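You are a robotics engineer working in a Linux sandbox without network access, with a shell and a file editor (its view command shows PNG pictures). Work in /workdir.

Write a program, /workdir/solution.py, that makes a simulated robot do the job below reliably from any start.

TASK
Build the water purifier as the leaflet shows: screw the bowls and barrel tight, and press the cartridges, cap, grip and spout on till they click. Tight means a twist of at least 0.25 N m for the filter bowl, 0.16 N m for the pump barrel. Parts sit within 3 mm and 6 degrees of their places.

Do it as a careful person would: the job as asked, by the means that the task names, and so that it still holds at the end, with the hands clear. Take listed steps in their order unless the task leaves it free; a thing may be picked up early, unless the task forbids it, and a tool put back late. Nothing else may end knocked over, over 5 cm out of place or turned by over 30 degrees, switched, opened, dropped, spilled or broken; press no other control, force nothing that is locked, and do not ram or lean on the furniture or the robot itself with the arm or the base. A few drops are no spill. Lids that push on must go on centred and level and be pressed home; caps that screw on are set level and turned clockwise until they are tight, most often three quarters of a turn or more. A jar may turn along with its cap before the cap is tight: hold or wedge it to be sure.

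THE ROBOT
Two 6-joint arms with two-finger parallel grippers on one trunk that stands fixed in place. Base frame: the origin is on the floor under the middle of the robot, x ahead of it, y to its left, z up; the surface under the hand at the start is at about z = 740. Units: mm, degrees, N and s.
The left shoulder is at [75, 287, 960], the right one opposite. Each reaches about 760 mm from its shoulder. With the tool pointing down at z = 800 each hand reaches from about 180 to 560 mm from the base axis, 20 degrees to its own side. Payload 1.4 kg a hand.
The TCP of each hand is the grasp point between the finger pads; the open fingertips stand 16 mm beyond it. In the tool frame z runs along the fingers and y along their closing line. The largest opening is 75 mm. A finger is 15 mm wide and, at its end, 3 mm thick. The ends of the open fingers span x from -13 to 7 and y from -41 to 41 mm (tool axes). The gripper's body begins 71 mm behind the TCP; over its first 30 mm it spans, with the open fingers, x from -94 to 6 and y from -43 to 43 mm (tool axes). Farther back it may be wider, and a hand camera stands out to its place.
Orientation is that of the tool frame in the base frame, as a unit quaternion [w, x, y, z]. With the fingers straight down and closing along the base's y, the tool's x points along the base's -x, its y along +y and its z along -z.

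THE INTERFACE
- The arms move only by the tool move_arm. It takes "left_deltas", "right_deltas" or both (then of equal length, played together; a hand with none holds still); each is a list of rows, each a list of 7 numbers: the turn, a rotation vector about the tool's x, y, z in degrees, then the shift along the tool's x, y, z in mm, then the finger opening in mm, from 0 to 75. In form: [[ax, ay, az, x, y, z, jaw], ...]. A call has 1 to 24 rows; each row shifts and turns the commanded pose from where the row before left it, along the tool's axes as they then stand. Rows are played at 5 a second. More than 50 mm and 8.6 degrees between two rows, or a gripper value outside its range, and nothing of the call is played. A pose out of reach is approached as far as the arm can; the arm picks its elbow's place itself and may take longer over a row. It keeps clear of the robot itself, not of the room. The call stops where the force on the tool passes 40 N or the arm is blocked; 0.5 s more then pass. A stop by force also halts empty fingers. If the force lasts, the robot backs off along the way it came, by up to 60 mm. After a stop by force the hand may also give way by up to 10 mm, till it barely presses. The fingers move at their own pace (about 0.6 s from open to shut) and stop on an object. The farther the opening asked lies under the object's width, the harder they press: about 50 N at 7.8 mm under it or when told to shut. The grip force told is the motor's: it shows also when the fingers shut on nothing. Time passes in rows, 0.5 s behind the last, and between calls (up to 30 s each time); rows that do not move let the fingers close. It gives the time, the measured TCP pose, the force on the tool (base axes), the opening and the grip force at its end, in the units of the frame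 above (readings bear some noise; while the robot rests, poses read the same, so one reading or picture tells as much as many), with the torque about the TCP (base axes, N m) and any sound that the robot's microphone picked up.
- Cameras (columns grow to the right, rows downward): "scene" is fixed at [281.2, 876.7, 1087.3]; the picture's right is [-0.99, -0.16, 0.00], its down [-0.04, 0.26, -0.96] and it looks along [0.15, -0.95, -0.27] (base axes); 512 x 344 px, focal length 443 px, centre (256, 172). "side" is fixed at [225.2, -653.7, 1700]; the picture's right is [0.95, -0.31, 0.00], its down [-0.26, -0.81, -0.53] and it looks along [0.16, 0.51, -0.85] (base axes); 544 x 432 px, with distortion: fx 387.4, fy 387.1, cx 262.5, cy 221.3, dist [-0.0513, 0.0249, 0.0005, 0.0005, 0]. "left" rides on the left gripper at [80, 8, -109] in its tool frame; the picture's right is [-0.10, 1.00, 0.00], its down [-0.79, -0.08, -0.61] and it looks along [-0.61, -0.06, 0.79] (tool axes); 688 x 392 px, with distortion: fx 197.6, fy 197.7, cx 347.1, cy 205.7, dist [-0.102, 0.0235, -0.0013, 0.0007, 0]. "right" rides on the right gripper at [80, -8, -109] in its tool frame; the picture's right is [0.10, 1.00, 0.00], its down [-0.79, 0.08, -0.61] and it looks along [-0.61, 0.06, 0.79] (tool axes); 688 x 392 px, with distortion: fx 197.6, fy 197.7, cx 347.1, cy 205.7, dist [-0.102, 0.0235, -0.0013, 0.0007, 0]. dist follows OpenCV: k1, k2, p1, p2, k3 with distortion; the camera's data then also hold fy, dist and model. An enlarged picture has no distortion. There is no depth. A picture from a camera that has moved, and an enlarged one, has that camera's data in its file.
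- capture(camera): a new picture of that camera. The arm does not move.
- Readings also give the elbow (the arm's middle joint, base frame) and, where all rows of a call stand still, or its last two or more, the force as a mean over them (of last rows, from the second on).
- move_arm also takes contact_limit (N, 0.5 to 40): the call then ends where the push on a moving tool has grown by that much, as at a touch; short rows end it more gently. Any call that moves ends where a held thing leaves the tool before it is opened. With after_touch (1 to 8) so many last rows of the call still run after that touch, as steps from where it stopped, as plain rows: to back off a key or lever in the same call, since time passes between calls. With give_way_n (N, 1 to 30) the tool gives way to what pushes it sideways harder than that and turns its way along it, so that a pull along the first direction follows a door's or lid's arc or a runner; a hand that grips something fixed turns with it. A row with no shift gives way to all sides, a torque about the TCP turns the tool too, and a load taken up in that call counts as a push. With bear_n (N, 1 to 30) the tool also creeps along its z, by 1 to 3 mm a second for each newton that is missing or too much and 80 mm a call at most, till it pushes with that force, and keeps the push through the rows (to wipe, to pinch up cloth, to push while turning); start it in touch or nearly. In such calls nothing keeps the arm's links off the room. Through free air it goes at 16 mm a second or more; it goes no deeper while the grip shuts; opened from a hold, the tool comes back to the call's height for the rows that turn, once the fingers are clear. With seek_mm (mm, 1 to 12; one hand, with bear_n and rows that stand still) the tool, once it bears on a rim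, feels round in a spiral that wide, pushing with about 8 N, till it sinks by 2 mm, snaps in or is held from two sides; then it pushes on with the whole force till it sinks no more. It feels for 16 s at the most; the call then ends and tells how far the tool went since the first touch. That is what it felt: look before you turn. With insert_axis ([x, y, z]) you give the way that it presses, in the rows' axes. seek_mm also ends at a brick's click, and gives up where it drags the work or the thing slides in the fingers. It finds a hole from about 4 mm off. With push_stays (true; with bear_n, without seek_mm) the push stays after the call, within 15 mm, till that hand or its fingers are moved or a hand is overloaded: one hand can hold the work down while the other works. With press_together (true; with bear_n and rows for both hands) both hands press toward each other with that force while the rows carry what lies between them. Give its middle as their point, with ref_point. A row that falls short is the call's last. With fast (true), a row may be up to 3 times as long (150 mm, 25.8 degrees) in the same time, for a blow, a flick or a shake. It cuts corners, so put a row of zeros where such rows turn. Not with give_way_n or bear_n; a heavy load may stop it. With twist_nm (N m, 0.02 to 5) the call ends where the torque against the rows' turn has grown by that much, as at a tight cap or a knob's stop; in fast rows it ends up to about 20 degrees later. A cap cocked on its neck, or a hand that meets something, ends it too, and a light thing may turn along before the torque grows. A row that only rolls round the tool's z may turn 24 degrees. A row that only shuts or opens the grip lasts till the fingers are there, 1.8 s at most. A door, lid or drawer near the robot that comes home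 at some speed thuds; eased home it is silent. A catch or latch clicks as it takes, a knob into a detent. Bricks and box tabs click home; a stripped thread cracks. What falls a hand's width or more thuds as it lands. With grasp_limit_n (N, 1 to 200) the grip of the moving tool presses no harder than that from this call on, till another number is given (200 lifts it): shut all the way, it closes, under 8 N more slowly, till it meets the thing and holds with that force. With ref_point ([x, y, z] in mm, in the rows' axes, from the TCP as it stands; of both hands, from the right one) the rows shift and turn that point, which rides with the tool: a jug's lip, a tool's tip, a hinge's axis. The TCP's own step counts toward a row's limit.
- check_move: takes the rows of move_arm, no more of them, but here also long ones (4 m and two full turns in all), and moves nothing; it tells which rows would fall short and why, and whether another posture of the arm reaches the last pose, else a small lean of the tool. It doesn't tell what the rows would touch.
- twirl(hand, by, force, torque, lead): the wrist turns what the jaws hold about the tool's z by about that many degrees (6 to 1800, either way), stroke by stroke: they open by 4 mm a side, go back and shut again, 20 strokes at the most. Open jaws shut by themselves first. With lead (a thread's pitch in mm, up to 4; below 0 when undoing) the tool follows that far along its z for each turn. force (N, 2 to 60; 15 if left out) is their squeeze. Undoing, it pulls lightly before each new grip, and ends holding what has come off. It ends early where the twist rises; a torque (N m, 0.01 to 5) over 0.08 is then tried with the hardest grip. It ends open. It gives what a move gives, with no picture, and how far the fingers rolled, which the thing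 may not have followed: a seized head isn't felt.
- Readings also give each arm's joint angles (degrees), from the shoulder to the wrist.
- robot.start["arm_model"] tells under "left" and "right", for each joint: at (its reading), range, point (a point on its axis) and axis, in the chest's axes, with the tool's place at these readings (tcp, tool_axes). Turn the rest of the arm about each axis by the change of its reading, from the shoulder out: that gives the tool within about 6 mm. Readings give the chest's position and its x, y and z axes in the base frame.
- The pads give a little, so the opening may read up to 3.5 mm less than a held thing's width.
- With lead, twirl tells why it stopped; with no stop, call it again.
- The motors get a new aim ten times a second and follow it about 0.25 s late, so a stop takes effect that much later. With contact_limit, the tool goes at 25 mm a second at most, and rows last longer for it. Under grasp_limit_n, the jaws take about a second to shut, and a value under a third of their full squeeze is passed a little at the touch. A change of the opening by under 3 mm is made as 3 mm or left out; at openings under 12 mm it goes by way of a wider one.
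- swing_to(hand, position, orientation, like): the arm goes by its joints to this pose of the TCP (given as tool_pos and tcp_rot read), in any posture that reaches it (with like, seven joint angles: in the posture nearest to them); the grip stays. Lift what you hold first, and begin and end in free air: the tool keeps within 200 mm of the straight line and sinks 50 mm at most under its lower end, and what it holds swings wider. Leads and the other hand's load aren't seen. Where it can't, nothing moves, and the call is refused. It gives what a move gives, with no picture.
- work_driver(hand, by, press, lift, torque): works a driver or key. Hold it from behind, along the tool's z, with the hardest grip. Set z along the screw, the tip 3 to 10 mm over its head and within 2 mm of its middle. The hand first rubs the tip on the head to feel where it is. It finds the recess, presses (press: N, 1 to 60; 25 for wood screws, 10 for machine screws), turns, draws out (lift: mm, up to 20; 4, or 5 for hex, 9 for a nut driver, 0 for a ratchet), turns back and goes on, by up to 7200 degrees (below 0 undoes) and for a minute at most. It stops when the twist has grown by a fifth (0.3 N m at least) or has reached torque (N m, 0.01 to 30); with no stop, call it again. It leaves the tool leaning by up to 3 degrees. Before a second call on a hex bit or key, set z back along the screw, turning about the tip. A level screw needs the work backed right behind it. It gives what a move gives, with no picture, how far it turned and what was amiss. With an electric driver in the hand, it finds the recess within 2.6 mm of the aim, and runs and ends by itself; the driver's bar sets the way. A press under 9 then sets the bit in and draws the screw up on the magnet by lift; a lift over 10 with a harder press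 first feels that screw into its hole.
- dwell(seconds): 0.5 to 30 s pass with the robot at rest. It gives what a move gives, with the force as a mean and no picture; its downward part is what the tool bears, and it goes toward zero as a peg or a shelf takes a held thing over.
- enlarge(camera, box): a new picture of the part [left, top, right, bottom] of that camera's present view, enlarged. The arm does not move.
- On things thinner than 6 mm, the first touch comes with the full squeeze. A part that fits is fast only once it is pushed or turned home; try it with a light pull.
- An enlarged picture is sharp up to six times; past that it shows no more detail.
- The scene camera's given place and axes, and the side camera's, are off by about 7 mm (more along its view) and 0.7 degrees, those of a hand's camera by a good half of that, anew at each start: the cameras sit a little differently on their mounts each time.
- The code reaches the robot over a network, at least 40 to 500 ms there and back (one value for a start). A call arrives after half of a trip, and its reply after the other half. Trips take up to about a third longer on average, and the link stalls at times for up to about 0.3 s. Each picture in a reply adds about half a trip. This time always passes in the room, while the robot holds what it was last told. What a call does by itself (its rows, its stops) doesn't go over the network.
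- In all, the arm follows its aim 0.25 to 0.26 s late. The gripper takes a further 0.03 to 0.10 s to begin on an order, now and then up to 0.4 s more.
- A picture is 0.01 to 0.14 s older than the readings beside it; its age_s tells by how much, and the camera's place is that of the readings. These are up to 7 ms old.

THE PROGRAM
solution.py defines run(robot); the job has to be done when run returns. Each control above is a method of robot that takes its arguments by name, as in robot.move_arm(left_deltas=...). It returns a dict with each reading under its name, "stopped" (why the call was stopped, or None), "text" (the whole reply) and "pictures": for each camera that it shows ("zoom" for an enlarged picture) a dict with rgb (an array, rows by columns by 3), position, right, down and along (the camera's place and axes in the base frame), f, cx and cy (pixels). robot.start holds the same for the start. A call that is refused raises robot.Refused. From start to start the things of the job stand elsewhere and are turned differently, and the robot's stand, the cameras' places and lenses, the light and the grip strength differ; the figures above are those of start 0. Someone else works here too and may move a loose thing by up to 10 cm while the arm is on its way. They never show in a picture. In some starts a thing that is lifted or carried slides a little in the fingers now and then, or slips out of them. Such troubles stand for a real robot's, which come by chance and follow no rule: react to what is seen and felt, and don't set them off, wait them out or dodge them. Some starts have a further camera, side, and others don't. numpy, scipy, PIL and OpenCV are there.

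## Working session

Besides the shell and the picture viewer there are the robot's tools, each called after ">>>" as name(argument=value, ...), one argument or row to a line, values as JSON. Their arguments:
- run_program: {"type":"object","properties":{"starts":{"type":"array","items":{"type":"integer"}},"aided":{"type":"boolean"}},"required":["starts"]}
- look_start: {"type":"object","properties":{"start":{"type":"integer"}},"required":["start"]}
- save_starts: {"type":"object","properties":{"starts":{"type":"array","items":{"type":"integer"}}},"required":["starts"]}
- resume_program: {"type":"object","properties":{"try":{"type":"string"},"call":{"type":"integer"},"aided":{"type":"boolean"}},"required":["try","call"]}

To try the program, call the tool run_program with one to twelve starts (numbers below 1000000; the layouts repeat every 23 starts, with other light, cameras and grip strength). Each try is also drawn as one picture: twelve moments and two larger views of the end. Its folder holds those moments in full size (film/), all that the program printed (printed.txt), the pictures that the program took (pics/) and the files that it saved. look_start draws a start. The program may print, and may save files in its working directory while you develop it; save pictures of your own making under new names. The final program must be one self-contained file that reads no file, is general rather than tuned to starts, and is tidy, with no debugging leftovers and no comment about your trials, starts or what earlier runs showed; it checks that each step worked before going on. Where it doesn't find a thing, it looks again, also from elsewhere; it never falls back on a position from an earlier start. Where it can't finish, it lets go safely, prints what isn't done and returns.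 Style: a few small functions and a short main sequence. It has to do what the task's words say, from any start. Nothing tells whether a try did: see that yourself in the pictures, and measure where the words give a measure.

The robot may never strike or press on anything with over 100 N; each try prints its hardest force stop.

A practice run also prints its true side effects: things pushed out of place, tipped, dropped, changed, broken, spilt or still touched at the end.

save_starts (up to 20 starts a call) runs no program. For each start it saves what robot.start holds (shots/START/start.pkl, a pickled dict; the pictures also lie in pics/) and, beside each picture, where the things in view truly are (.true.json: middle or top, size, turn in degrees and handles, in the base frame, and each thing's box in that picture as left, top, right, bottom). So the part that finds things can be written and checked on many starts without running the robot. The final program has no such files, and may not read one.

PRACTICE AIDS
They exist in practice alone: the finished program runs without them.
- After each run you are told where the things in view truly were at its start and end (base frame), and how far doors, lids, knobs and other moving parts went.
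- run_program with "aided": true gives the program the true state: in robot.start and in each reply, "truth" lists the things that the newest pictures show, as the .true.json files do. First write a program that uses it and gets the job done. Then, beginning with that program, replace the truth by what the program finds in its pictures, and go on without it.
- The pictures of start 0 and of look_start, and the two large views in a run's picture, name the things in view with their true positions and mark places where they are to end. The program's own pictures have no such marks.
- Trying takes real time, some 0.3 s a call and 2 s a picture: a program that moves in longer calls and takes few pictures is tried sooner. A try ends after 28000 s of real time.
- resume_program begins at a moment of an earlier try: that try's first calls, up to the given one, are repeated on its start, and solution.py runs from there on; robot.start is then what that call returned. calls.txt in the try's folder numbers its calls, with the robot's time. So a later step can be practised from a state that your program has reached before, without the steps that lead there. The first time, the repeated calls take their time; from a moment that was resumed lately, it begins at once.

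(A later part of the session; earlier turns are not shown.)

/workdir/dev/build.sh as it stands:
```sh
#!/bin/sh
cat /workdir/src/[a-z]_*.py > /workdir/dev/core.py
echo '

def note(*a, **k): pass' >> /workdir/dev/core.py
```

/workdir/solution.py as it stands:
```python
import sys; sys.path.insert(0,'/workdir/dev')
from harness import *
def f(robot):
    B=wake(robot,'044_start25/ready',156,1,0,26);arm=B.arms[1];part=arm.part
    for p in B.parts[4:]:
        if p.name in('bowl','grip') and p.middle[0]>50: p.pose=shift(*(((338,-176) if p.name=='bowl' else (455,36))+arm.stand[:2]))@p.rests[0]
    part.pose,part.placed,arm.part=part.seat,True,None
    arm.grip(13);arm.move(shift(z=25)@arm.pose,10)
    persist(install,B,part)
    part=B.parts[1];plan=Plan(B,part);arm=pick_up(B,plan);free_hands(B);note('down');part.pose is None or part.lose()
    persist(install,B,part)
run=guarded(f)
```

```bash
cd /workdir; cat src/f_bench.py src/g_find.py src/h_plan.py
```

```text
# ---------------------------------------------------------------- free ways

class Relief:
    """The heights of all that stands on the table, grown sideways by several margins."""
    MARGINS, CORNER, SIZE, CELL = (2, 6, 10, 16), (-600, -900), (520, 900), 2

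    def __init__(self, things):
        heights = np.zeros(self.SIZE[::-1], np.float32)
        for points in sorted((apply(pose, piece.skin) for shape, pose in things for piece in shape.pieces), key=lambda p: p[:, 2].max()):
            cv2.fillConvexPoly(heights, cv2.convexHull(np.stack(self.cells(points), 1)), points[:, 2].max())
        self.heights = np.array([cv2.dilate(heights, cv2.getStructuringElement(cv2.MORPH_ELLIPSE, (m + 1, m + 1))) for m in self.MARGINS])

    def cells(self, points):
        return [np.int32((points[..., k] - self.CORNER[k]) / self.CELL + .5).clip(0, self.SIZE[k] - 1) for k in (0, 1)]

    def clearance(self, points):
        """About how far each set of points keeps from everything, up to the widest margin."""
        x, y = self.cells(points)
        over = (np.float32(points[..., 2]) - self.heights.reshape(4, -1).take(y * self.SIZE[0] + x, 1)).min(-1).T
        return np.maximum(over, [-np.inf, *self.MARGINS[:-1]]).min(-1).clip(max=self.MARGINS[-1])


class Bench:
    """The two arms and all that is known to be on the table."""

    def __init__(self, robot):
        self.arms, self.parts = [Arm(robot, 'left'), Arm(robot, 'right')], purifier_parts()
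        self.fixtures, self.rng = [(BASE, np.eye(4))], np.random.default_rng(0)

    def missing(self):
        return [part for part in self.parts if part.pose is None and part not in [arm.part for arm in self.arms]]

    def things(self, but=None, seated=()):
        """The shapes and poses of all but one part, with some of the parts thought to be on their seats."""
        return self.fixtures + [(part.shape, part.seat if part in seated else part.pose) for part in self.parts
                                if part.pose is not None and part is not but]

    def solids(self, but=None):
        return np.vstack([shape.solids @ inv(pose) for shape, pose in self.things(but)])

    def relief(self, but=None, seated=()):
        return Relief([*self.things(but, seated), (PLINTH, shift(*self.arms[0].stand[:2]))])

    def distance(self, points):
        """How far the points are from the nearer shoulder."""
        return np.min([norm(points[..., :2] - arm.shoulder[:2], axis=-1) for arm in self.arms], 0)


PLINTH = Shape(Box((-100, -435, 0), (172, 435, 125), GREY))
FOREARM_POINTS = Cylinder(42, 120, 265, GREY, shift(x=-60)).points(24)
WRIST_POINTS = Cylinder(36, -105, 36, GREY, rot('y', 90)).points(24)


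def clearances(arm, relief, poses, gap):
    """How far the fingers, and the rest of the arm, keep from everything at these poses of the tool."""
    elbow, wrist, tool = links(arm.side, arm.joints(poses))
    rest = np.hstack([apply(poses, HAND_POINTS), apply(poses @ inv(tool) @ elbow, FOREARM_POINTS),
                      apply(poses @ inv(tool) @ wrist, WRIST_POINTS)])
    return relief.clearance(apply(poses, finger_points(gap))), relief.clearance(rest)


def free_way(arm, relief, goal):
    """A path of joint readings up, across and down to the goal, as clear of everything as can be."""
    def gaps(path):
        poses = arm.pose_at(path)
        load = [relief.clearance(apply(poses @ arm.hold, arm.part.shape.skin))] if arm.part else []
        return np.min([*clearances(arm, relief, poses, arm.jaw), *load], 0)

    def exits(T):
        """Paths up from a pose, straight or by the shoulder, each with its length and the room that it leaves."""
        inward, q = unit((arm.shoulder - T[:3, 3]) * [1, 1, 0]), arm.joints(T)
        lines = [straight(T, shift(*z * (Z + lean * inward)) @ T) for z in range(30, 241, 30) for lean in (0, .5, 1.2)]
        arcs = [np.linspace(q, q - lift * SHOULDER, 2 + lift) for lift in range(0, 31, 5)]
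        for path in [arm.joints(line) for line in lines if arm.room(line).min() > 0] + arcs:
            gap, way = gaps(path), (arm.pose_at(path[-1]) - T)[:3, 3]
            yield path, norm(way * [2, 2, 1]), gap[-1] if gap.min() > gap[0] - 1 else gap.min()

    best, most = None, min(*gaps(np.array([arm.q, arm.joints(goal)])), 6) - 4
    ends = sorted(itertools.product(exits(arm.pose), exits(goal)), key=lambda ends: ends[0][1] + ends[1][1])
    for via, ((up, _, room_up), (down, _, room_down)) in itertools.product(([], [parking(arm)], [parking(arm) * [0, 1, 1, 0, 0, 0]]), ends):
        if most < 15 and min(room_up, room_down) > most:
            stops = [up[-1], *via, down[-1]]
            across = np.vstack([np.linspace(p, q, 24) for p, q in zip(stops, stops[1:])])
            room = min(room_up, room_down, gaps(across).min())
            if room > most:
                best, most = np.vstack([up, across, down[::-1]]), room
    note('way', room=most)
    if best is None:
        raise Failed(f'the {arm.name} arm has no free way')
    return best


def travel(bench, arm, goal):
    """Takes the hand to the goal through the free; the other arm makes way."""
    other = bench.arms[arm.side > 0]
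    if other.part is None and abs(other.q - parking(other)).max() > 10 and abs(arm.q - parking(arm)).max() < 10:
        travel(bench, other, other.pose_at(parking(other)))
    arm.fix = np.eye(4)
    checked(arm, arm.follow(free_way(arm, bench.relief(), goal), 30))


def checked(arm, reply):
    if reply['stopped']:
        raise Failed(f'the {arm.name} arm was stopped: {reply["stopped"]}')
    return reply


# ---------------------------------------------------------------- finding the parts

# A colour: the mix of log red, green and blue in which it stands out from the table, and by how much at least.
TONES = {'blue': ((-1, 0, 1), .6), 'grey': ((-1, 0, 1), .13), 'red': ((.5, -1, .5), .15), 'brass': ((.5, .5, -1), .3)}


def colour_patches(view, grid, known):
    """Maps, on a grid of points over the table, of what is blue, red, brass or grey and not among the known solids."""
    points = grid.reshape(-1, 3)
    seen = view.sees(points)
    seen[seen] = ~hidden(points[seen], view.pose[:3, 3], known - [0, 0, 0, 4])
    seen = seen.reshape(grid.shape[:2])
    r, g, b = np.moveaxis(2 * np.log(sample(view.image, view.project(grid))), -1, 0)
    tones = np.dstack([b - r, (r + b) / 2 - g])
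    tones = (tones - np.median(tones[seen], axis=0)) * seen[..., None]
    wood = cv2.medianBlur(np.uint8(128 + 100 * tones[..., 0] * (abs(tones[..., 0]) < .6)), 65) / 100 - 1.28
    cold, red = tones[..., 0] - wood, tones[..., 1]
    masks = (('blue', cold > .85, 8, 1), ('red', (red > .17) & (cold < 0), 7, 8), ('brass', (red < -.09) & (cold < -.25), 4, 1.6),
             ('grey', (cold > .17) & (cold < .85), 6, 1))
    return {colour: gain * cv2.GaussianBlur(np.float32(mask & seen), (0, 0), blur) for colour, mask, blur, gain in masks}


def mark_strength(part, pose, view):
    """About 1 where the picture shows the part's mark at the end where that pose has it, and -1 where at the other end."""
    if not part.mark:
        return 1
    (low, high, cue, contrast), length, radius = part.mark, 2 * part.shape.middle[2], part.shape.pieces[0].radius
    around = radius * rot('z', azimuth(apply(inv(pose), view.pose[:3, 3])) + np.arange(-50, 51, 2))[:, :3, 0]
    values = []
    for levels in (np.linspace(low, high, 12), length - np.linspace(low, high, 12)):
        pixels = view.project(apply(pose, around + levels[:, None, None] * Z))
        across = np.log(sample(view.image, pixels).mean((0, 2)))
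        values.append(across.mean() if cue == 'light' else .2 * np.log(abs(np.diff(across, 2)).mean()))
    return (values[0] - values[1]) / contrast


def colour_match(part, pose, view):
    """How well the part's outline at that pose sets off its colour from what lies around it."""
    (tone, margin), mask = TONES[part.colour], np.zeros(view.rgb.shape[:2], np.uint8)
    for piece in part.shape.pieces:
        cv2.fillConvexPoly(mask, cv2.convexHull(np.int32(view.project(apply(pose, piece.skin)))), 1)
    away = cv2.distanceTransform(1 - mask, cv2.DIST_L2, 3) * view.local(apply(pose, part.shape.middle))[2] / view.f
    tones = 2 * np.log(view.image) @ tone
    inside, outside = tones[mask > 0], tones[(away > 2) & (away < 9)]
    if not (len(inside) and len(outside)):
        return 0
    limit = np.percentile(outside, 40) + margin
    return min(np.mean(inside > limit) / part.fill, 1) * np.mean(outside < limit)


def judged(part, guess, view, expected):
    """The resting pose next to the guess that best suits the picture, and how well it does, from 0 to 1.

    Colour counts less for a part that is expected there, for standing steel mirrors the table.
    """
    pose, met = fit(part.shape, guess, [view], [.4, .4, 6, 5, 5, 1.5], 9)
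    return pose, met * max(colour_match(part, pose, view), .6 * expected)


def identify(part, view, spot):
    """The best of all resting poses near the spot."""
    found, expected = [], part.last_seen is not None and norm(spot - part.last_seen) < 160
    for rest in part.rests:
        upright = abs(rest[2, 2]) > .9
        poses = shift(*spot[:2]) @ rot('z', np.arange(0, 360, 360 if upright else 12)) @ rest
        for guess in search(part.shape, poses, view, 40):
            found.append(judged(part, guess, view, expected))
            if part.mark and not upright:
                found.append(judged(part, twist([0, 0, 180, 0, 0, 0], apply(found[-1][0], part.shape.middle)) @ found[-1][0], view, expected))
    return max(((pose, score * np.clip(mark_strength(part, pose, view), .1, 1) * view.sees(apply(pose, part.shape.skin)).mean() ** 2)
                for pose, score in found), key=lambda f: f[1])


def sightings(bench, arm, centre, wanted):
    """Looks closely at each patch round the centre that has a wanted part's colour; gives (score, name, pose) for each."""
    grid = centre + np.stack(np.meshgrid(*[np.arange(-260, 261, 2.)] * 2, [15]), -1)[:, :, 0]
    inside = (grid[..., 0] - arm.stand[0] > 200) & (bench.distance(grid) < 760)
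    view, found = arm.look(apply(arm.pose @ arm.mount, [(-1.1, -.8, 1), (1.1, .3, 1)])), []
    spots = [(guess[:3, 3], [part]) for part in wanted if part.name == 'barrel' and part.last_seen is not None
             for guess in search(BARREL, shift(*(centre + 70 * circle(4)).T), view, 70, 2)]
    for colour, patches in colour_patches(view, grid, bench.solids()).items():
        kinds, patches = {part.name: part for part in wanted if part.colour == colour}, patches * inside
        while kinds and patches.max() > .55:
            spots.append((grid.reshape(-1, 3)[patches.argmax()], kinds.values()))
            patches[norm(grid - spots[-1][0], axis=-1) < 55] = 0
    for spot, kinds in spots:
        close = arm.look(spot + [(-70, -70, 0), (-70, 70, 0), (70, -70, 0), (70, 70, 0), (0, 0, 115)])
        found += [(score, part.name, pose) for part in kinds for pose, score in [identify(part, close, spot)]]
    return found


def assign(bench, found, least):
    """Gives the missing parts the best sightings that no other part has taken."""
    for score, name, pose in sorted(found, key=lambda f: -f[0]):
        part = next((part for part in bench.missing() if part.name == name), None)
        if part and score > least:
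            others = [other.middle for other in bench.parts if other.pose is not None]
            if all(norm(apply(pose, part.shape.middle) - middle) > 32 for middle in others):
                part.pose = pose


def survey(bench, hint=None):
    """Looks over the table, from one place after another, till no part is missing."""
    stand, found = bench.arms[0].stand * [1, 1, 0], []
    spots = [stand + (x, y * side, 0) for side in (1, -1) for x, y in ((600, 90), (600, 370), (340, 330), (330, 60))]
    if hint is not None:
        spots = [hint * [1, 1, 0]] + sorted(spots, key=lambda spot: norm(spot - hint))
    for choice in (0, 5, 20):
        for spot in spots:
            arm = bench.arms[int(spot[1] < stand[1])]
            postures = viewpoints(arm, spot, 330, 420, 2 * choice)
            travel(bench, arm, arm.pose_at(postures[choice % len(postures)]))
            found += sightings(bench, arm, spot, bench.missing())
            assign(bench, found, .5)
            if not bench.missing():
                return
        assign(bench, found, .27)
        if not bench.missing():
            return
    raise Failed('not to be found: ' + ', '.join(part.name for part in bench.missing()))


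# ---------------------------------------------------------------- planning the grasps

HOVER, SLACK = 50, 14


def tool_costs(arm, relief, tools, gap, lift=HOVER, slope=.2, least=1):
    """What it costs to come down to each of these poses of the tool; infinite where the arm can't.

    slope: how far the fingers' closing line may be off the level. least: the room to be left, in degrees and mm.
    """
    costs = np.full(tools.shape[:-2], np.inf)
    able = (tools[..., 2, 2] < -.1) & (abs(tools[..., 2, 1]) < slope)
    able[able] = np.minimum(arm.room(tools[able]), arm.room(shift(z=lift) @ tools[able])) > least
    if able.any():
        fingers, rest = clearances(arm, relief, tools[able], min(gap, OPEN))
        cost = 1 + 3 / arm.room(tools[able]).clip(.3) + 8 / (fingers + 3).clip(.5) + 10 / rest.clip(.1) + 4 * tools[able][:, 2, 1] ** 2
        for pose in arm.shunned:
            apart = tools[able] - pose
            cost += 6 * ((norm(apart[:, :3, 3], axis=1) < 80) & (norm(apart[:, :3, :3], axis=(1, 2)) < .5))
        costs[able] = np.where((fingers > least - 3) & (rest > least + 2), cost, np.inf)
    return costs


def grasp_costs(arm, relief, part, pose, lift=HOVER, slope=.2):
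    """The costs of all grasps of the part at that pose."""
    costs = np.full(part.clear.shape, np.inf)
    for hold, clear in enumerate(part.clear):
        costs[hold, clear] = tool_costs(arm, relief, pose @ part.grasps[hold, clear], part.widths[hold] + SLACK, lift, slope) + part.depths[hold] / 8
    return costs


def fitting_costs(part, grasps):
    """A slanting hand, high on the part, sees and reaches best when the part is fitted."""
    tilt = np.degrees(np.arctan2(-grasps[..., 2, 0], -grasps[..., 2, 2]))
    height = (part.spots[:, 2, 3].max() - grasps[..., 2, 3]).clip(0)
    able = (tilt > 8) & ((tilt < 70) & (norm(grasps[..., :2, 3], axis=-1) < 16) if part.keyed else tilt < 56)
    return np.where(able, ((tilt - 32) / 14) ** 2 + height / 20, np.inf)


def any_spin(part, costs):
    """A round part may be turned about its axis as one likes."""
    return costs if part.keyed else costs.min(-1, keepdims=True) + 0 * SPINS


def resting_places(bench, reliefs, part, count=40):
    """Free places on the table, within easy reach, to set the part down on."""
    places = []
    for _ in range(2000):
        rest = part.rests[bench.rng.integers(len(part.rests))]
        spot = bench.arms[0].stand[:2] + bench.rng.uniform([290, -420], [500, 420])
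        pose = shift(*spot) @ rot('z', bench.rng.uniform(0, 360)) @ rest
        points = apply(pose, part.shape.skin)
        if len(places) < count and points[:, 2].min() < 2 and all(relief.clearance(points * [1, 1, 0] + 17 * Z) >= 16 for relief in reliefs):
            places.append(pose)
    return places


class Plan:
    """The cheapest ways to a part's seat, by way of resting places where the grasp has to change.

    relief: what stands on the table now. later: the same once the part's turn has come.
    onward: for each arm and grasp, the cost of the rest of the way. from_there: the same for each of the places.
    """

    def __init__(self, bench, part):
        self.arms, self.rng, self.part, self.relief = bench.arms, bench.rng, part, bench.relief(part)
        self.later = relief = bench.relief(part, seated=bench.parts[:bench.parts.index(part)])
        self.places = resting_places(bench, [self.relief, relief], part)
        seat = np.min([[grasp_costs(arm, relief, part, part.seat @ rot('z', spin), part.entry + 12) + abs(spin) / 30 for arm in bench.arms]
                       for spin in (range(-135, 136, 15) if part.keyed else [0])], 0) + fitting_costs(part, part.grasps)
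        seat[:, [not hold.fits for hold in part.holds]] = np.inf
        costs = np.array([[grasp_costs(arm, relief, part, pose, slope=.6 if part.keyed else .2) for arm in bench.arms] for pose in self.places])
        self.onward = any_spin(part, seat + 8 / (np.isfinite(seat).sum(-1, keepdims=True) + 1))
        for _ in range(3):
            self.from_there = (costs + self.onward).min((1, 2, 3, 4))
            self.onward = np.minimum(self.onward, (any_spin(part, costs).T + self.from_there).T.min(0))

    def first_grasp(self, relief):
        """The best way to pick the part up: cost, arm, grasp, opening, and how far askew the fingers shut."""
        part, ways = self.part, []
        kinds = [(0, SLACK), (0, SLACK / 2)] + [(askew, slack) for askew in (12, -12, 22, -22, 35, -35, 50, -50)
                                                for slack in (SLACK + abs(askew) / 2, OPEN) if abs(part.pose[2, 2]) < .5]
        for (arm, onward), (askew, slack), hold in itertools.product(zip(self.arms, self.onward), kinds, range(len(part.widths))):
            pose, gap = turned(part, hold, askew), min(part.widths[hold] + slack, OPEN)
            able = part.clear[hold] & np.isfinite(onward[hold])
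            tools = pose @ part.grasps[hold, able]
            costs = tool_costs(arm, relief, tools, gap, slope=.85) + onward[hold, able]
            if askew:
                near = np.isfinite(costs)
                costs[near] += np.where(within(apply(inv(tools[near]) @ part.pose, part.shape.skin), hand_solids(gap), 2.5), np.inf, 0)
                costs += 0 if relief.clearance(apply(pose, part.shape.skin) + 3 * Z) > 0 else np.inf
            if len(costs):
                extra = part.depths[hold] / 8 + (3 + abs(askew) / 8 if askew else SLACK / slack)
                ways.append(Grasp(costs.min() + extra, arm, hold, part.grasps[hold, able][costs.argmin()], gap, askew))
        return min(ways, key=lambda way: way.cost)

    def next_stop(self, arm, may_fit=True):
        """Where the held part had best go: whether to its seat, and the part's pose there."""
        part, spins, gap = self.part, np.arange(-180, 180, 5), arm.gap + SLACK
        poses = np.array([part.seat, *self.places])[:, None] @ rot('z', spins)
        tools = poses @ inv(arm.hold)
        costs = np.r_[tool_costs(arm, self.relief, tools[:1], gap, part.entry + 12, .3, -2) + fitting_costs(part, inv(arm.hold)),
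                      tool_costs(arm, self.relief, tools[1:], gap, HOVER, .85, -2) + self.from_there[:, None]]
        if part.keyed:
            costs[0] += np.where(abs(spins) > 135, np.inf, abs(spins) / 30)
            costs[1:, spins != 0] = np.inf
        costs[0] += 0 if may_fit and part.holds[arm.grasp.hold].fits else np.inf
        best = np.unravel_index(costs.argmin(), costs.shape)
        if np.isinf(costs[best]):
            raise Stuck(f'the {part.name} is held so that it can go nowhere')
        return best[0] == 0, poses[best]

    def last_resort(self, arm):
        """For a part that is held so that it can't be set to rest: its lowest pose over a free place, to tip over from."""
        turns = Rotation.random(4000, self.rng).as_matrix()
        poses = np.array(self.places)[np.arange(len(turns)) % len(self.places)]
        poses[:, :3, :3] = turns
        poses[:, 2, 3] -= apply(poses, self.part.shape.skin)[..., 2].min(1)
        costs = tool_costs(arm, self.relief, poses @ inv(arm.hold), arm.gap + SLACK, slope=.85)
        return poses[(costs + apply(poses, [self.part.shape.middle])[:, 0, 2]).argmin()]


Grasp = collections.namedtuple('Grasp', 'cost arm hold tool gap askew')


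def turned(part, hold, askew):
    """The part's pose once the fingers, shutting askew, have turned it about the place of their hold."""
    return twist([0, 0, askew, 0, 0, 0], (part.pose @ part.spots[hold])[:3, 3]) @ part.pose


def across_hook(grasps):
    """Whether the pads lie on both sides of the spout's hook, so that they fix its turn."""
    return (abs(grasps[..., 1, 1]) > .99) & (grasps[..., 2, 3] > 65)


def turning_grasp(bench, part, turn):
    """The grasp of a part that stands on its place with which it can be taken through the most of that turn."""
    relief = bench.relief(part)
    costs = np.array([[grasp_costs(arm, relief, part, part.pose @ rot('z', spin), 8 if spin else HOVER) for arm in bench.arms]
                      for spin in np.linspace(0, turn, 2 + int(abs(turn) / 10))])
    costs = costs[0] + np.maximum.accumulate(costs).clip(max=60).mean(0) + fitting_costs(part, part.grasps)
    costs += np.where(part.keyed & ~across_hook(part.grasps), np.inf, 0)
    arm, hold, *rest = np.unravel_index(costs.argmin(), costs.shape)
    return Grasp(costs.min(), bench.arms[arm], hold, part.grasps[hold][tuple(rest)], min(part.widths[hold] + SLACK, OPEN), 0)


def raking_stroke(bench, part):
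    """The arm, and the first and last pose of its tool, for drawing the part closer."""
    relief, ways = bench.relief(part), []
    for arm, aside, tilt in itertools.product(bench.arms, range(-30, 31, 10), range(30, 66, 5)):
        lane = shift(*part.middle[:2]) @ rot('z', azimuth(part.middle - arm.shoulder) + aside)
        points = apply(inv(lane) @ part.pose, part.shape.skin)
        points = points[abs(points[:, 1]) < 9]
        x, _, z = points[(points @ rot('y', -tilt)[:3, 0]).argmax()]
        for short, roll in itertools.product((0, 8, 16, 28), (-100, -90, -80, -65, 0, 65, 80, 90, 100)):
            tips = lane @ shift(x + 16 - short - np.array([0, 25, 38, 50]), 0, max(z - 14, 5))
            tools = tips @ rot('y', 180 - tilt) @ rot('z', roll) @ shift(-2, 0, -16)
            costs = np.maximum.accumulate(tool_costs(arm, relief, tools, 0, slope=1)) + [np.inf, 8, 4, 0]
            ways.append((costs.min() + short / 3 + tilt / 20 + abs(aside) / 20, arm, tools[0], tools[costs.argmin()]))
    cost, arm, start, end = min(ways, key=lambda way: way[0])
    note('rake', cost=cost, arm=arm.name, q=arm.joints(start), tip=apply(start, 16 * Z) - part.middle, tilt=angle(-Z, start[:3, 2]), way=norm(start - end))
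    if np.isinf(cost):
        raise Failed(f'the {part.name} is out of reach')
    return arm, start, end
```

```bash
cd /workdir; cat src/i_hands.py src/k_main.py
```

```text
# ---------------------------------------------------------------- picking up and setting down

def box_round(shape, pose, margin):
    points = apply(pose, shape.skin)
    return np.vstack([points[::3] + margin * way for way in (X, Y, Z, -X, -Y, -Z)])


def look_again(bench, arm, part):
    """Measures from close by where the resting part is; gives how far off it was, or marks it as missing."""
    view = arm.look(box_round(part.shape, part.pose, 18)).behind(bench.solids(but=part))
    yaws = (0,) if abs(part.pose[2, 2]) > .9 else (-14, -7, 0, 7, 14)
    guesses = search(part.shape, [twist([0, 0, yaw, 0, 0, 0], part.middle) @ part.pose for yaw in yaws], view, 20)
    pose, score = max((judged(part, guess, view, True) for guess in guesses), key=lambda f: f[1])
    note('look_again', view, part.shape, pose, score=score, mark=mark_strength(part, pose, view), off=untwist(pose @ inv(part.pose), part.middle))
    if score < .22 or mark_strength(part, pose, view) < -.5:
        arm.shunned.append(arm.pose)
        part.lose()
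        survey(bench, part.last_seen)
        return np.inf
    off, part.pose = norm(apply(pose, part.shape.skin) - apply(part.pose, part.shape.skin), axis=1).max(), pose
    return off


def measure_hold(arm, view=None):
    """Measures how the held part sits between the fingers, in which it may have slid or swung."""
    shape, before, pose = arm.part.shape, arm.anchor, arm.pose @ arm.hold
    view = copy.copy(view or arm.look(np.r_[box_round(shape, pose, 8), box_round(shape, shift(z=-20) @ pose, 8)]))
    view.pose, down = arm.mount, unit(arm.pose[2, :3] * [-1, 0, -1])
    stays = fit(shape, before, [view], [.3, 1, .3, .6, .3, .6], 6, arm.part.colour != 'grey')
    moves = [np.r_[turn * Y, way] for turn, way in ((0, 0 * X), (0, 5 * X), (0, -5 * X), (0, 5 * Z), (0, -5 * Z), (7, 0 * X), (-7, 0 * X))]
    if stays[1] < .7:
        moves += [np.r_[turn * Y, way * down] for turn in range(-40, 41, 8) for way in range(0, 37, 6)]
    slid = [fit(shape, twist(move) @ before, [view], [1, 3, 1, 3, .6, 3], 12, arm.part.colour != 'grey') for move in moves]
    merits = [met - min(abs(untwist(hold @ inv(before))) @ [.02, .02, .02, .01, .01, .01], .14) for hold, met in slid]
    if max(merits) > stays[1] + .04:
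        stays = slid[np.argmax(merits)]
        arm.anchor = stays[0]
    arm.hold = stays[0]
    note('hold', view, shape, arm.hold, met=stays[1], off=untwist(arm.hold @ inv(before), apply(before, np.zeros(3))), slid=untwist(arm.hold @ arm.grasp.tool))


def take(bench, part, grasp, look):
    """Grips the part; False where a look shows it elsewhere than was thought."""
    note('grasp', part=part.name, cost=grasp.cost, arm=grasp.arm.name, hold=grasp.hold, askew=grasp.askew, gap=grasp.gap,
         tilt=np.degrees(np.arctan2(-grasp.tool[2, 0], -grasp.tool[2, 2])))
    if np.isinf(grasp.cost):
        raise Failed(f'the {part.name} cannot be reached')
    arm, arm.jaw = grasp.arm, grasp.gap
    travel(bench, arm, shift(z=HOVER) @ turned(part, grasp.hold, grasp.askew) @ grasp.tool)
    if look(bench, arm, part) > 16:
        return False
    tool = turned(part, grasp.hold, grasp.askew) @ grasp.tool
    arm.move(shift(z=35) @ tool @ shift(z=-12))
    arm.move(shift(z=8) @ tool @ shift(z=-10), 10)
    if look(bench, arm, part) > 16:
        return False
    tool = turned(part, grasp.hold, grasp.askew) @ grasp.tool
    reply = arm.move(shift(z=-4 * (apply(tool, finger_points(grasp.gap))[:, 2].min() < 1)) @ tool, 6)
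    note('at grasp', off=untwist(inv(tool) @ arm.pose), stopped=reply['stopped'])
    if reply['stopped'] or norm((arm.pose - tool)[:3, 3]) > 9:
        raise Failed(f'the hand does not get down to the {part.name}')
    arm.part, arm.hold = part, inv(arm.pose) @ turned(part, grasp.hold, grasp.askew)
    arm.hold[1, 3] -= (arm.hold @ grasp.tool)[1, 3]
    arm.anchor, arm.grasp, part.pose = arm.hold, grasp, None
    arm.grip(0, grasp_limit_n=part.holds[grasp.hold].squeeze)
    note('gripped', gap=arm.gap, width=part.widths[grasp.hold])
    return True


def rise(arm, back):
    """Draws the hand back along the fingers and up; just up, or up by the shoulder, where the reach is too short."""
    ways = [arm.joints(np.r_[straight(arm.pose, via), straight(via, shift(z=HOVER - back / 2) @ via)])
            for via in (arm.pose @ shift(z=-back), arm.pose)]
    return arm.follow(next((way for way in ways if np.isfinite(way).all()), [arm.q - 5 * SHOULDER]), 12)


def lift(arm):
    checked(arm, rise(arm, 0))
    measure_hold(arm)


def let_go(arm, pose):
    """Opens the fingers and lifts the hand off the part, which stays at that pose."""
    arm.part.pose, arm.part = pose, None
    arm.grip(min(arm.gap + SLACK + 2, OPEN))
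    rise(arm, 20)


def set_down(bench, arm, pose):
    travel(bench, arm, shift(z=25) @ pose @ inv(arm.hold))
    measure_hold(arm)
    arm.move(shift(z=6) @ pose @ inv(arm.hold), 10)
    arm.push(shift(z=-4) @ pose @ inv(arm.hold), pose[:3, 3], 1)
    note('set down', off=untwist(inv(pose) @ arm.pose @ arm.hold))
    let_go(arm, pose)


def rake(bench, part):
    """Draws a part that lies too far off for a grasp toward the robot, with the shut fingers laid over it."""
    arm, start, end = raking_stroke(bench, part)
    arm.jaw = 0
    travel(bench, arm, shift(z=HOVER) @ start)
    if look_again(bench, arm, part) < 5:
        arm.move(shift(z=HOVER - 15) @ start, 8)
        arm.follow([arm.joints(straight(a, b)) for a, b in ((arm.pose, start), (start, end), (end, shift(z=HOVER) @ end))], 5)
        part.lose()
        survey(bench, part.last_seen)
        note('raked', by=part.middle - part.last_seen)


def pick_up(bench, plan):
    """Lifts the plan's part and gives the arm that holds it; or None where it first had to be raked or found again."""
    grasp = plan.first_grasp(plan.relief)
    if np.isinf(grasp.cost):
        rake(bench, plan.part)
    elif take(bench, plan.part, grasp, look_again):
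        lift(grasp.arm)
        return grasp.arm


def fetch(bench, part):
    """Moves the part to a handier place if it lies far off or the purifier will get in its way; tells whether that is done."""
    plan = Plan(bench, part)
    if bench.distance(part.middle) < 620 and plan.first_grasp(plan.later).cost < plan.first_grasp(plan.relief).cost + 1.5:
        return True
    if arm := pick_up(bench, plan):
        set_down(bench, arm, plan.next_stop(arm, may_fit=False)[1])
    return bool(arm)


def bring(bench, part):
    """Takes the part, by way of the table where the grasp has to change, to over its seat.

    Gives the arm and the seat, turned to suit that arm.
    """
    for _ in range(10):
        plan = Plan(bench, part)
        if arm := pick_up(bench, plan):
            to_seat, pose = plan.next_stop(arm)
            if to_seat:
                travel(bench, arm, shift(z=part.entry + 18) @ pose @ inv(arm.hold))
                return arm, pose
            set_down(bench, arm, pose)
    raise Failed(f'the {part.name} could not be got hold of')


# ---------------------------------------------------------------- the job

def get_ready(bench):
    """Calibrates both arms on the base and finds all parts and their stands."""
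    for arm in bench.arms:
        swing(arm, parking(arm))
    for arm in bench.arms:
        arm.stand = bench.arms[0].stand
        calibrate(arm)
    survey(bench)
    a, b, piston = (part.middle * [1, 1, 0] for part in bench.parts if part.name in ('seal', 'piston'))
    bench.fixtures += [(RACK, shift(*(a + b) / 2) @ rot('z', azimuth(a - b) - 90)), (HOLDERS, shift(*piston))]


def place(bench, part):
    """Sets the part loosely on its place; gives the arm that did."""
    arm, seat = bring(bench, part)
    if part.name == 'seal':
        lay_seal(bench, arm, seat)
    else:
        for height, tolerance in part.mouths:
            enter(bench, arm, seat, height, tolerance)
        part.placed = True
        if part.torque and arm.slid:
            raise Failed(f'the {part.name} has slid in the fingers')
    return arm


def turn_left(part):
    """How far a placed part has still to be turned."""
    return azimuth((inv(part.pose) @ part.seat)[:3, 0]) if part.keyed else -80 if part.torque else 0


def take_placed(bench, part):
    """Grips anew a part that stands loosely on its place; gives the arm that did."""
    if part.name == 'seal':
        return min(bench.arms, key=lambda arm: norm(arm.pose - part.seat))
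    grasp = turning_grasp(bench, part, turn_left(part))
    if not take(bench, part, grasp, see_placed):
        raise Failed(f'the {part.name} has moved')
    return grasp.arm


def fasten(bench, arm, part):
    """Screws or presses a placed part home and lets it go; tells whether a look shows it there."""
    if part.name == 'seal':
        return work_seal_down(bench, arm, part)
    (screw_on if part.torque else swivel if part.keyed else lower_piston if part.name == 'piston' else press_home)(bench, arm)
    let_go(arm, shift(z=0 if part.fast else held_height(arm)) @ held_seat(arm))
    see_placed(bench, arm, part)
    return part.fast and (part.pose - part.seat)[2, 3] < 2.5


def free_hands(bench):
    """After a mishap: leaves what a hand still holds on its place or on the table."""
    for arm in (arm for arm in bench.arms if arm.part):
        part = arm.part
        if arm.gap < 2:
            part.pose, arm.part = arm.pose @ arm.hold, None
            part.lose()
            arm.grip(SLACK)
        elif part.placed:
            let_go(arm, held_seat(arm))
        else:
            plan = Plan(bench, part)
            try:
                set_down(bench, arm, plan.next_stop(arm, may_fit=False)[1])
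            except Stuck:
                set_down(bench, arm, plan.last_resort(arm))
                part.lose()


def find_again(bench, part):
    """Looks for a lost part: on its place if it was last seen over that, then all over the table."""
    target = apply(part.seat, part.shape.middle)
    for arm in bench.arms * int(norm((part.last_seen - target)[:2]) < 50):
        postures = viewpoints(arm, target, 260, 330)
        part.pose, part.placed = part.seat, True
        travel(bench, arm, arm.pose_at(postures[bench.rng.integers(len(postures))]))
        with contextlib.suppress(Failed):
            return (see_seal if part.name == 'seal' else see_placed)(bench, arm, part)
    survey(bench, part.last_seen)


def install(bench, part):
    """Takes one part a step nearer to being fitted; tells whether it is."""
    arm = take_placed(bench, part) if part.placed else place(bench, part)
    part.fitted = fasten(bench, arm, part)
    return part.fitted


def persist(step, bench, part):
    """Repeats a step till it tells that it is done; after a mishap it frees the hands and finds the part anew."""
    for _ in range(10):
        try:
            free_hands(bench)
            if part.pose is None:
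                find_again(bench, part)
            if step(bench, part):
                return
        except Failed as failure:
            print(f'Trying again: {failure}.')
            note('RETRY', why=str(failure))
            for arm in bench.arms:
                arm.shunned.append(arm.pose)
    raise Failed(f'the {part.name} could not be fitted')


def run(robot):
    bench = Bench(robot)
    try:
        get_ready(bench)
        for step, part in itertools.product((fetch, install), bench.parts):
            persist(step, bench, part)
        print('The purifier is built.')
    except Failed as failure:
        print(f'Stopped: {failure}. Not fitted:', ', '.join(part.name for part in bench.parts if not part.fitted))
    for arm in bench.arms:
        with contextlib.suppress(Failed):
            free_hands(bench)
            travel(bench, arm, arm.pose_at(parking(arm)))
```

```bash
cd /workdir; cat src/j_fit.py; cat dev/devsol.sh dev/final.py dev/lg.sh
```

```text
# ---------------------------------------------------------------- fitting the parts

PITCH = 3


class Assembly:
    """The base with all that has been fitted to it, as one rigid thing."""

    def __init__(self, bench, middle):
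        self.things, self.middle = [(BASE, np.eye(4))] + [(part.shape, part.pose) for part in bench.parts if part.fitted], middle

    def edges(self, pose, eye):
        return np.vstack([shape.edges(pose @ place, eye) for shape, place in self.things])


def sight(bench, arm, mouth, also=None):
    """Corrects the hand's pose, and the hold of its part, from one picture of the place that the part goes onto."""
    part, points = arm.part, np.vstack([mouth - 20 * Z + 42 * circle(8), mouth + 32 * circle(8)])
    shown = [box_round(part.shape, arm.pose @ arm.hold, 6)] if part else [box_round(also.shape, also.pose, 15)] if also else []
    view = arm.look(np.vstack([points, *shown]))
    screens = [bench.solids()]
    if part:
        measure_hold(arm, view.behind(screens[0]))
        screens.append(part.shape.solids @ inv(arm.pose @ arm.hold))
    seen, met = fit(Assembly(bench, mouth), np.eye(4), [view.behind(np.vstack(screens))], [.4, .4, .4, 3, 3, 3], 14)
    note('sight', view.behind(np.vstack(screens)), Assembly(bench, mouth), seen, met=met, off=untwist(seen, mouth))
    arm.fix = inv(seen) @ arm.fix
    view.pose = arm.pose @ arm.mount
    return view


def line_up(bench, arm, goal, mouth, tolerance):
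    """Brings the held part, or the empty tool, to the goal as the camera sees it; tolerance is in mm along the goal's x and y."""
    off = np.zeros(6)
    for attempt in range(12):
        hold = arm.hold if arm.part else np.eye(4)
        arm.land(shift(*off[3:] * .35 * (attempt > 1)) @ shift(z=4 * (attempt == 0)) @ goal @ inv(hold), mouth)
        sight(bench, arm, mouth)
        off = untwist(arm.pose @ (arm.hold if arm.part else hold) @ inv(goal), mouth)
        note('line up', off=off)
        if attempt and norm((off[3:] @ goal[:3, :2]) / tolerance) < 1 + attempt / 10 and norm(off[:2]) < 1.5 and abs(off[5]) < 2.5:
            return
    raise Failed('the hand could not be lined up')


def see_seal(bench, arm, part):
    """Measures how the seal hangs on its boss; gives the height of its highest place over its seat."""
    boss = part.seat @ shift(z=-22)
    view = sight(bench, arm, apply(boss, 20 * Z)).behind(BASE.solids)
    hangs = [(0, z, tilt) for tilt in (0, 7, 14) for z in range(tilt // 2, 19, 3)] + [(1, 11, 24), (4, 11, 27), (7, 12, 30), (12, 13, 33)]
    guesses = [boss @ rot('z', way) @ shift(0, -aside, z) @ rot('x', tilt)
               for aside, z, tilt in hangs for way in range(0, 360, 840 // (tilt + 2))]
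    part.pose, met = max((fit(SEAL, guess, [view], [8, 8, 1, 2, 2, 5], 10) for guess in guesses), key=lambda f: f[1])
    note('seal', view, SEAL, part.pose, met=met, at=apply(inv(boss) @ part.pose, 2 * Z), tilt=angle(part.pose[:3, 2], Z), az=azimuth(part.pose[:3, 2]))
    if met < .55:
        part.lose()
        raise Failed('the seal is not on its boss')
    return apply(inv(boss) @ part.pose, 24 * circle(12))[:, 2].max()


def lay_seal(bench, arm, seat):
    line_up(bench, arm, seat, seat[:3, 3], .7)
    arm.part.pose, arm.part.placed, arm.part = shift(z=-6) @ seat, True, None
    arm.grip(13)
    arm.move(shift(z=25) @ arm.pose, 10)


def work_seal_down(bench, arm, part):
    """Presses the seal down its boss with both fingertips, one of them on its high side."""
    boss = part.seat @ shift(z=-22)
    for _ in range(7):
        height = see_seal(bench, arm, part)
        if height < 1.5:
            return True
        if height > 18.5:
            part.placed = False
            raise Failed('the seal has hooked on the top of its boss')
        slope = -(rot('z', SPINS)[:, :3, 0] @ part.pose[:3, 2])
        tools = boss @ rot('z', SPINS) @ shift(np.clip(25 * slope, -5, 5), 0, 4) @ rot('y', 180 - TILTS[:, None]) @ shift(-6, 0, -16)
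        costs = tool_costs(arm, bench.relief(part), tools, 47, 45) + abs(TILTS[:, None] - 20) / 10 + 40 * abs(slope)
        tool, arm.jaw = tools[np.unravel_index(costs.argmin(), costs.shape)], 47
        travel(bench, arm, shift(z=42) @ tool)
        line_up(bench, arm, shift(z=max(height, 14) + 4) @ tool, apply(boss, 22 * Z), [2.5, .6])
        arm.push(tool, boss[:3, 3], 20, 4)
        arm.move(shift(z=42) @ tool, 10)


def held_seat(arm):
    """The held part's seat, turned as the part now is."""
    return arm.part.seat @ rot('z', azimuth((inv(arm.part.seat) @ arm.pose @ arm.hold)[:3, 0]))


def held_height(arm):
    return (arm.pose @ arm.hold - arm.part.seat)[2, 3]


def enter(bench, arm, seat, mouth_height, tolerance):
    """Lines the held part up and lets it down with a light push, till it has passed the mouth."""
    mouth = apply(seat, mouth_height * Z)
    if held_height(arm) > mouth_height + 30:
        checked(arm, arm.move(shift(z=mouth_height + 21) @ seat @ inv(arm.hold), 10))
    for beyond in (0, 0, .8, -.8, 1.6, -1.6, 2.4, -2.4):
        aside = beyond * unit((mouth - (arm.pose @ arm.mount)[:3, 3]) * [1, 1, 0])
        line_up(bench, arm, shift(*aside + (mouth_height + 4) * Z) @ seat, mouth, tolerance)
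        arm.push(shift(*aside + max(mouth_height - 16, -3) * Z) @ seat @ inv(arm.hold), mouth, 5)
        sight(bench, arm, mouth)
        note('entered', off=untwist(arm.pose @ arm.hold @ inv(seat), seat[:3, 3]), mouth=mouth_height)
        if held_height(arm) < mouth_height - 2:
            return
    raise Failed(f'the {arm.part.name} does not go on')


def press_home(bench, arm):
    """Presses the part down till it clicks."""
    seat = held_seat(arm)
    if not arm.part.fast:
        arm.push(shift(z=-20) @ seat @ inv(arm.hold), seat[:3, 3], 32)


def swivel(bench, arm):
    """Turns the spout in its socket, as far as this grasp allows, and presses it home once it points the right way."""
    part = arm.part
    for _ in range(4 * (across_hook(inv(arm.hold)) and not part.fast)):
        sight(bench, arm, part.seat[:3, 3])
        arm.hold = arm.hold @ rot('z', azimuth(arm.hold[1, :3] * np.sign(arm.hold[1, 1])) - 90)
        seat = shift(z=held_height(arm)) @ held_seat(arm)
        turn = azimuth((inv(seat) @ part.seat)[:3, 0])
        note('swivel', turn=turn, off=untwist(arm.pose @ arm.hold @ inv(part.seat), part.seat[:3, 3]))
        if abs(turn) < 1.5:
            return press_home(bench, arm)
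        tools = seat @ rot('z', np.linspace(0, turn, 2 + int(abs(turn) / 3))[1:]) @ inv(arm.hold)
        able = np.cumprod(np.isfinite(tool_costs(arm, bench.relief(), tools, arm.gap + SLACK, 8))) > 0
        if not able.any():
            return
        arm.follow(arm.joints(tools[able]), 10, twist_nm=.6)


def lower_piston(bench, arm):
    seat = held_seat(arm)
    checked(arm, arm.move(shift(z=8) @ seat @ inv(arm.hold), 8))
    arm.push(shift(z=-3) @ seat @ inv(arm.hold), seat[:3, 3], 4)
    arm.part.fast = True


class Strokes:
    """Turns the tool about the axis of a part that is screwed on; angles count from the seat, anticlockwise."""

    def __init__(self, bench, arm):
        self.arm, self.seat, self.height, self.grasp, self.droop = arm, held_seat(arm), held_height(arm), inv(arm.hold), arm.droop
        angles = np.arange(-180, 180, 3)
        tools = self.tools(angles)
        able = np.isfinite(tool_costs(arm, bench.relief(), tools, OPEN, -self.height - 2)) & (arm.room(tools) > 7) | (abs(angles) < 9)
        self.first, self.last = angles[~able & (angles > 0)].min() - 6, angles[~able & (angles < 0)].max() + 12

    def tools(self, angles):
        return shift(z=self.height) @ self.seat @ rot('z', angles) @ self.grasp

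    @property
    def angle(self):
        return azimuth((inv(self.seat) @ self.arm.pose @ inv(self.grasp))[:3, 0])

    def aims(self, angles, force):
        q = self.arm.joints(shift(z=self.droop) @ self.tools(angles))
        return [q + self.arm.strain(q, self.seat[:3, 3], -force * Z) for q in q]

    def turn(self, end, force, **options):
        """Turns on to that angle while pushing down; tells whether it got there."""
        aims = self.aims(np.linspace(self.angle, end, 60), force)
        self.arm.lean(aims[1])
        self.arm.q = aims[1]
        return not self.arm.follow(aims[2:], 26, False, **options)['stopped']

    def resists(self, torque):
        """Turns on degree by degree; tells whether the twist rises to that much."""
        twists = [0]
        for aim in self.aims(self.angle - np.arange(1, 9), 2):
            self.arm.lean(aim)
            twists.append(self.arm.torque[2])
            note('creep', angle=self.angle, tz=twists[-1], f=self.arm.force)
            if np.mean(twists[-2:]) > torque:
                return True
        return False

    def regrip(self):
        """Opens the fingers, goes back round and grips again."""
        arm, part = self.arm, self.arm.part
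        arm.lean(arm.joints(shift(z=self.droop) @ arm.pose))
        part.pose, arm.part = shift(z=self.height) @ self.seat, None
        arm.grip(OPEN)
        self.turn(self.first, 0)
        self.droop += (self.tools(self.first) - arm.pose)[2, 3]
        part.pose, arm.part = None, part
        arm.grip(0)


def see_placed(bench, arm, part):
    """Measures how high and how turned a part stands on its place; gives by how much that has changed."""
    view = sight(bench, arm, apply(part.seat, part.shape.middle * Z), part).behind(bench.solids(but=part))
    upright = part.seat @ rot('z', azimuth((inv(part.seat) @ part.pose)[:3, 0]))
    fits = [(*fit(part.shape, shift(z=z) @ upright @ rot('z', spin), [view], [.5, .5, 5, .5, .5, 4], 10, False), abs(spin) / 200)
            for z in (0, 4, 8, 12) for spin in (range(-60, 61, 15) if part.keyed else [0])]
    pose, met, _ = max(fits, key=lambda f: f[1] - f[2])
    note('placed', view, part.shape, pose, met=met, off=untwist(pose @ inv(part.seat), part.seat[:3, 3]))
    if met < .35:
        part.lose()
        raise Failed(f'the {part.name} is not on its place')
    change, part.pose = norm((pose - part.pose)[:3, 3]), pose if part.keyed else shift(z=(pose - upright)[2, 3]) @ upright
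    return change


def screw_on(bench, arm):
    """Turns the part clockwise on its thread, stroke by stroke, till it is tight."""
    part, strokes, stops = arm.part, Strokes(bench, arm), 0
    for _ in range(45):
        start, done = strokes.angle, strokes.turn(strokes.last, 3, twist_nm=part.torque + .08)
        note('stroke', start=start, end=strokes.angle, tz=arm.torque[2], f=arm.force, droop=strokes.droop, off=untwist(arm.pose @ inv(strokes.tools(strokes.angle)), arm.pose[:3, 3]))
        strokes.height = max(strokes.height - (start - strokes.angle) * PITCH / 360, 0)
        stops = 0 if done and arm.torque[2] < part.torque else stops + 1
        if stops and (strokes.resists(1.9 * part.torque) or stops > 2):
            part.fast = True
            break
        strokes.regrip()
    arm.lean(arm.joints(shift(z=strokes.droop) @ arm.pose))


#!/bin/sh
sh /workdir/dev/build.sh
printf "import sys; sys.path.insert(0,'/workdir/dev')\nfrom harness import *\nrun=guarded(whole)\n" > /workdir/solution.py
"""writes the self-contained solution.py (note() statements stripped)"""
import ast,glob
src=''.join(open(f).read() for f in sorted(glob.glob('/workdir/src/[a-z]_*.py')))
drop=set()
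for n in ast.walk(ast.parse(src)):
    if isinstance(n,ast.Expr) and isinstance(n.value,ast.Call) and getattr(n.value.func,'id','')=='note': drop|=set(range(n.lineno,n.end_lineno+1))
out='\n'.join(l.rstrip() for i,l in enumerate(src.split('\n'),1) if i not in drop).rstrip()+'\n'
compile(out,'solution.py','exec');assert 'note' not in out
open('/workdir/solution.py','w').write(out);print(len(out.split('\n')),'lines')
#!/bin/sh
# lg.sh RUN from to [exclude regex]
awk -v a=$2 -v b=$3 '$1+0>=a && $1+0<=b' /workdir/runs/$1/log.txt | grep -Ev "^[0-9]+ [0-9]+s (${4:-sight|hold|push|line up|look_again|at grasp|creep})" | cut -c1-${W:-190}
```

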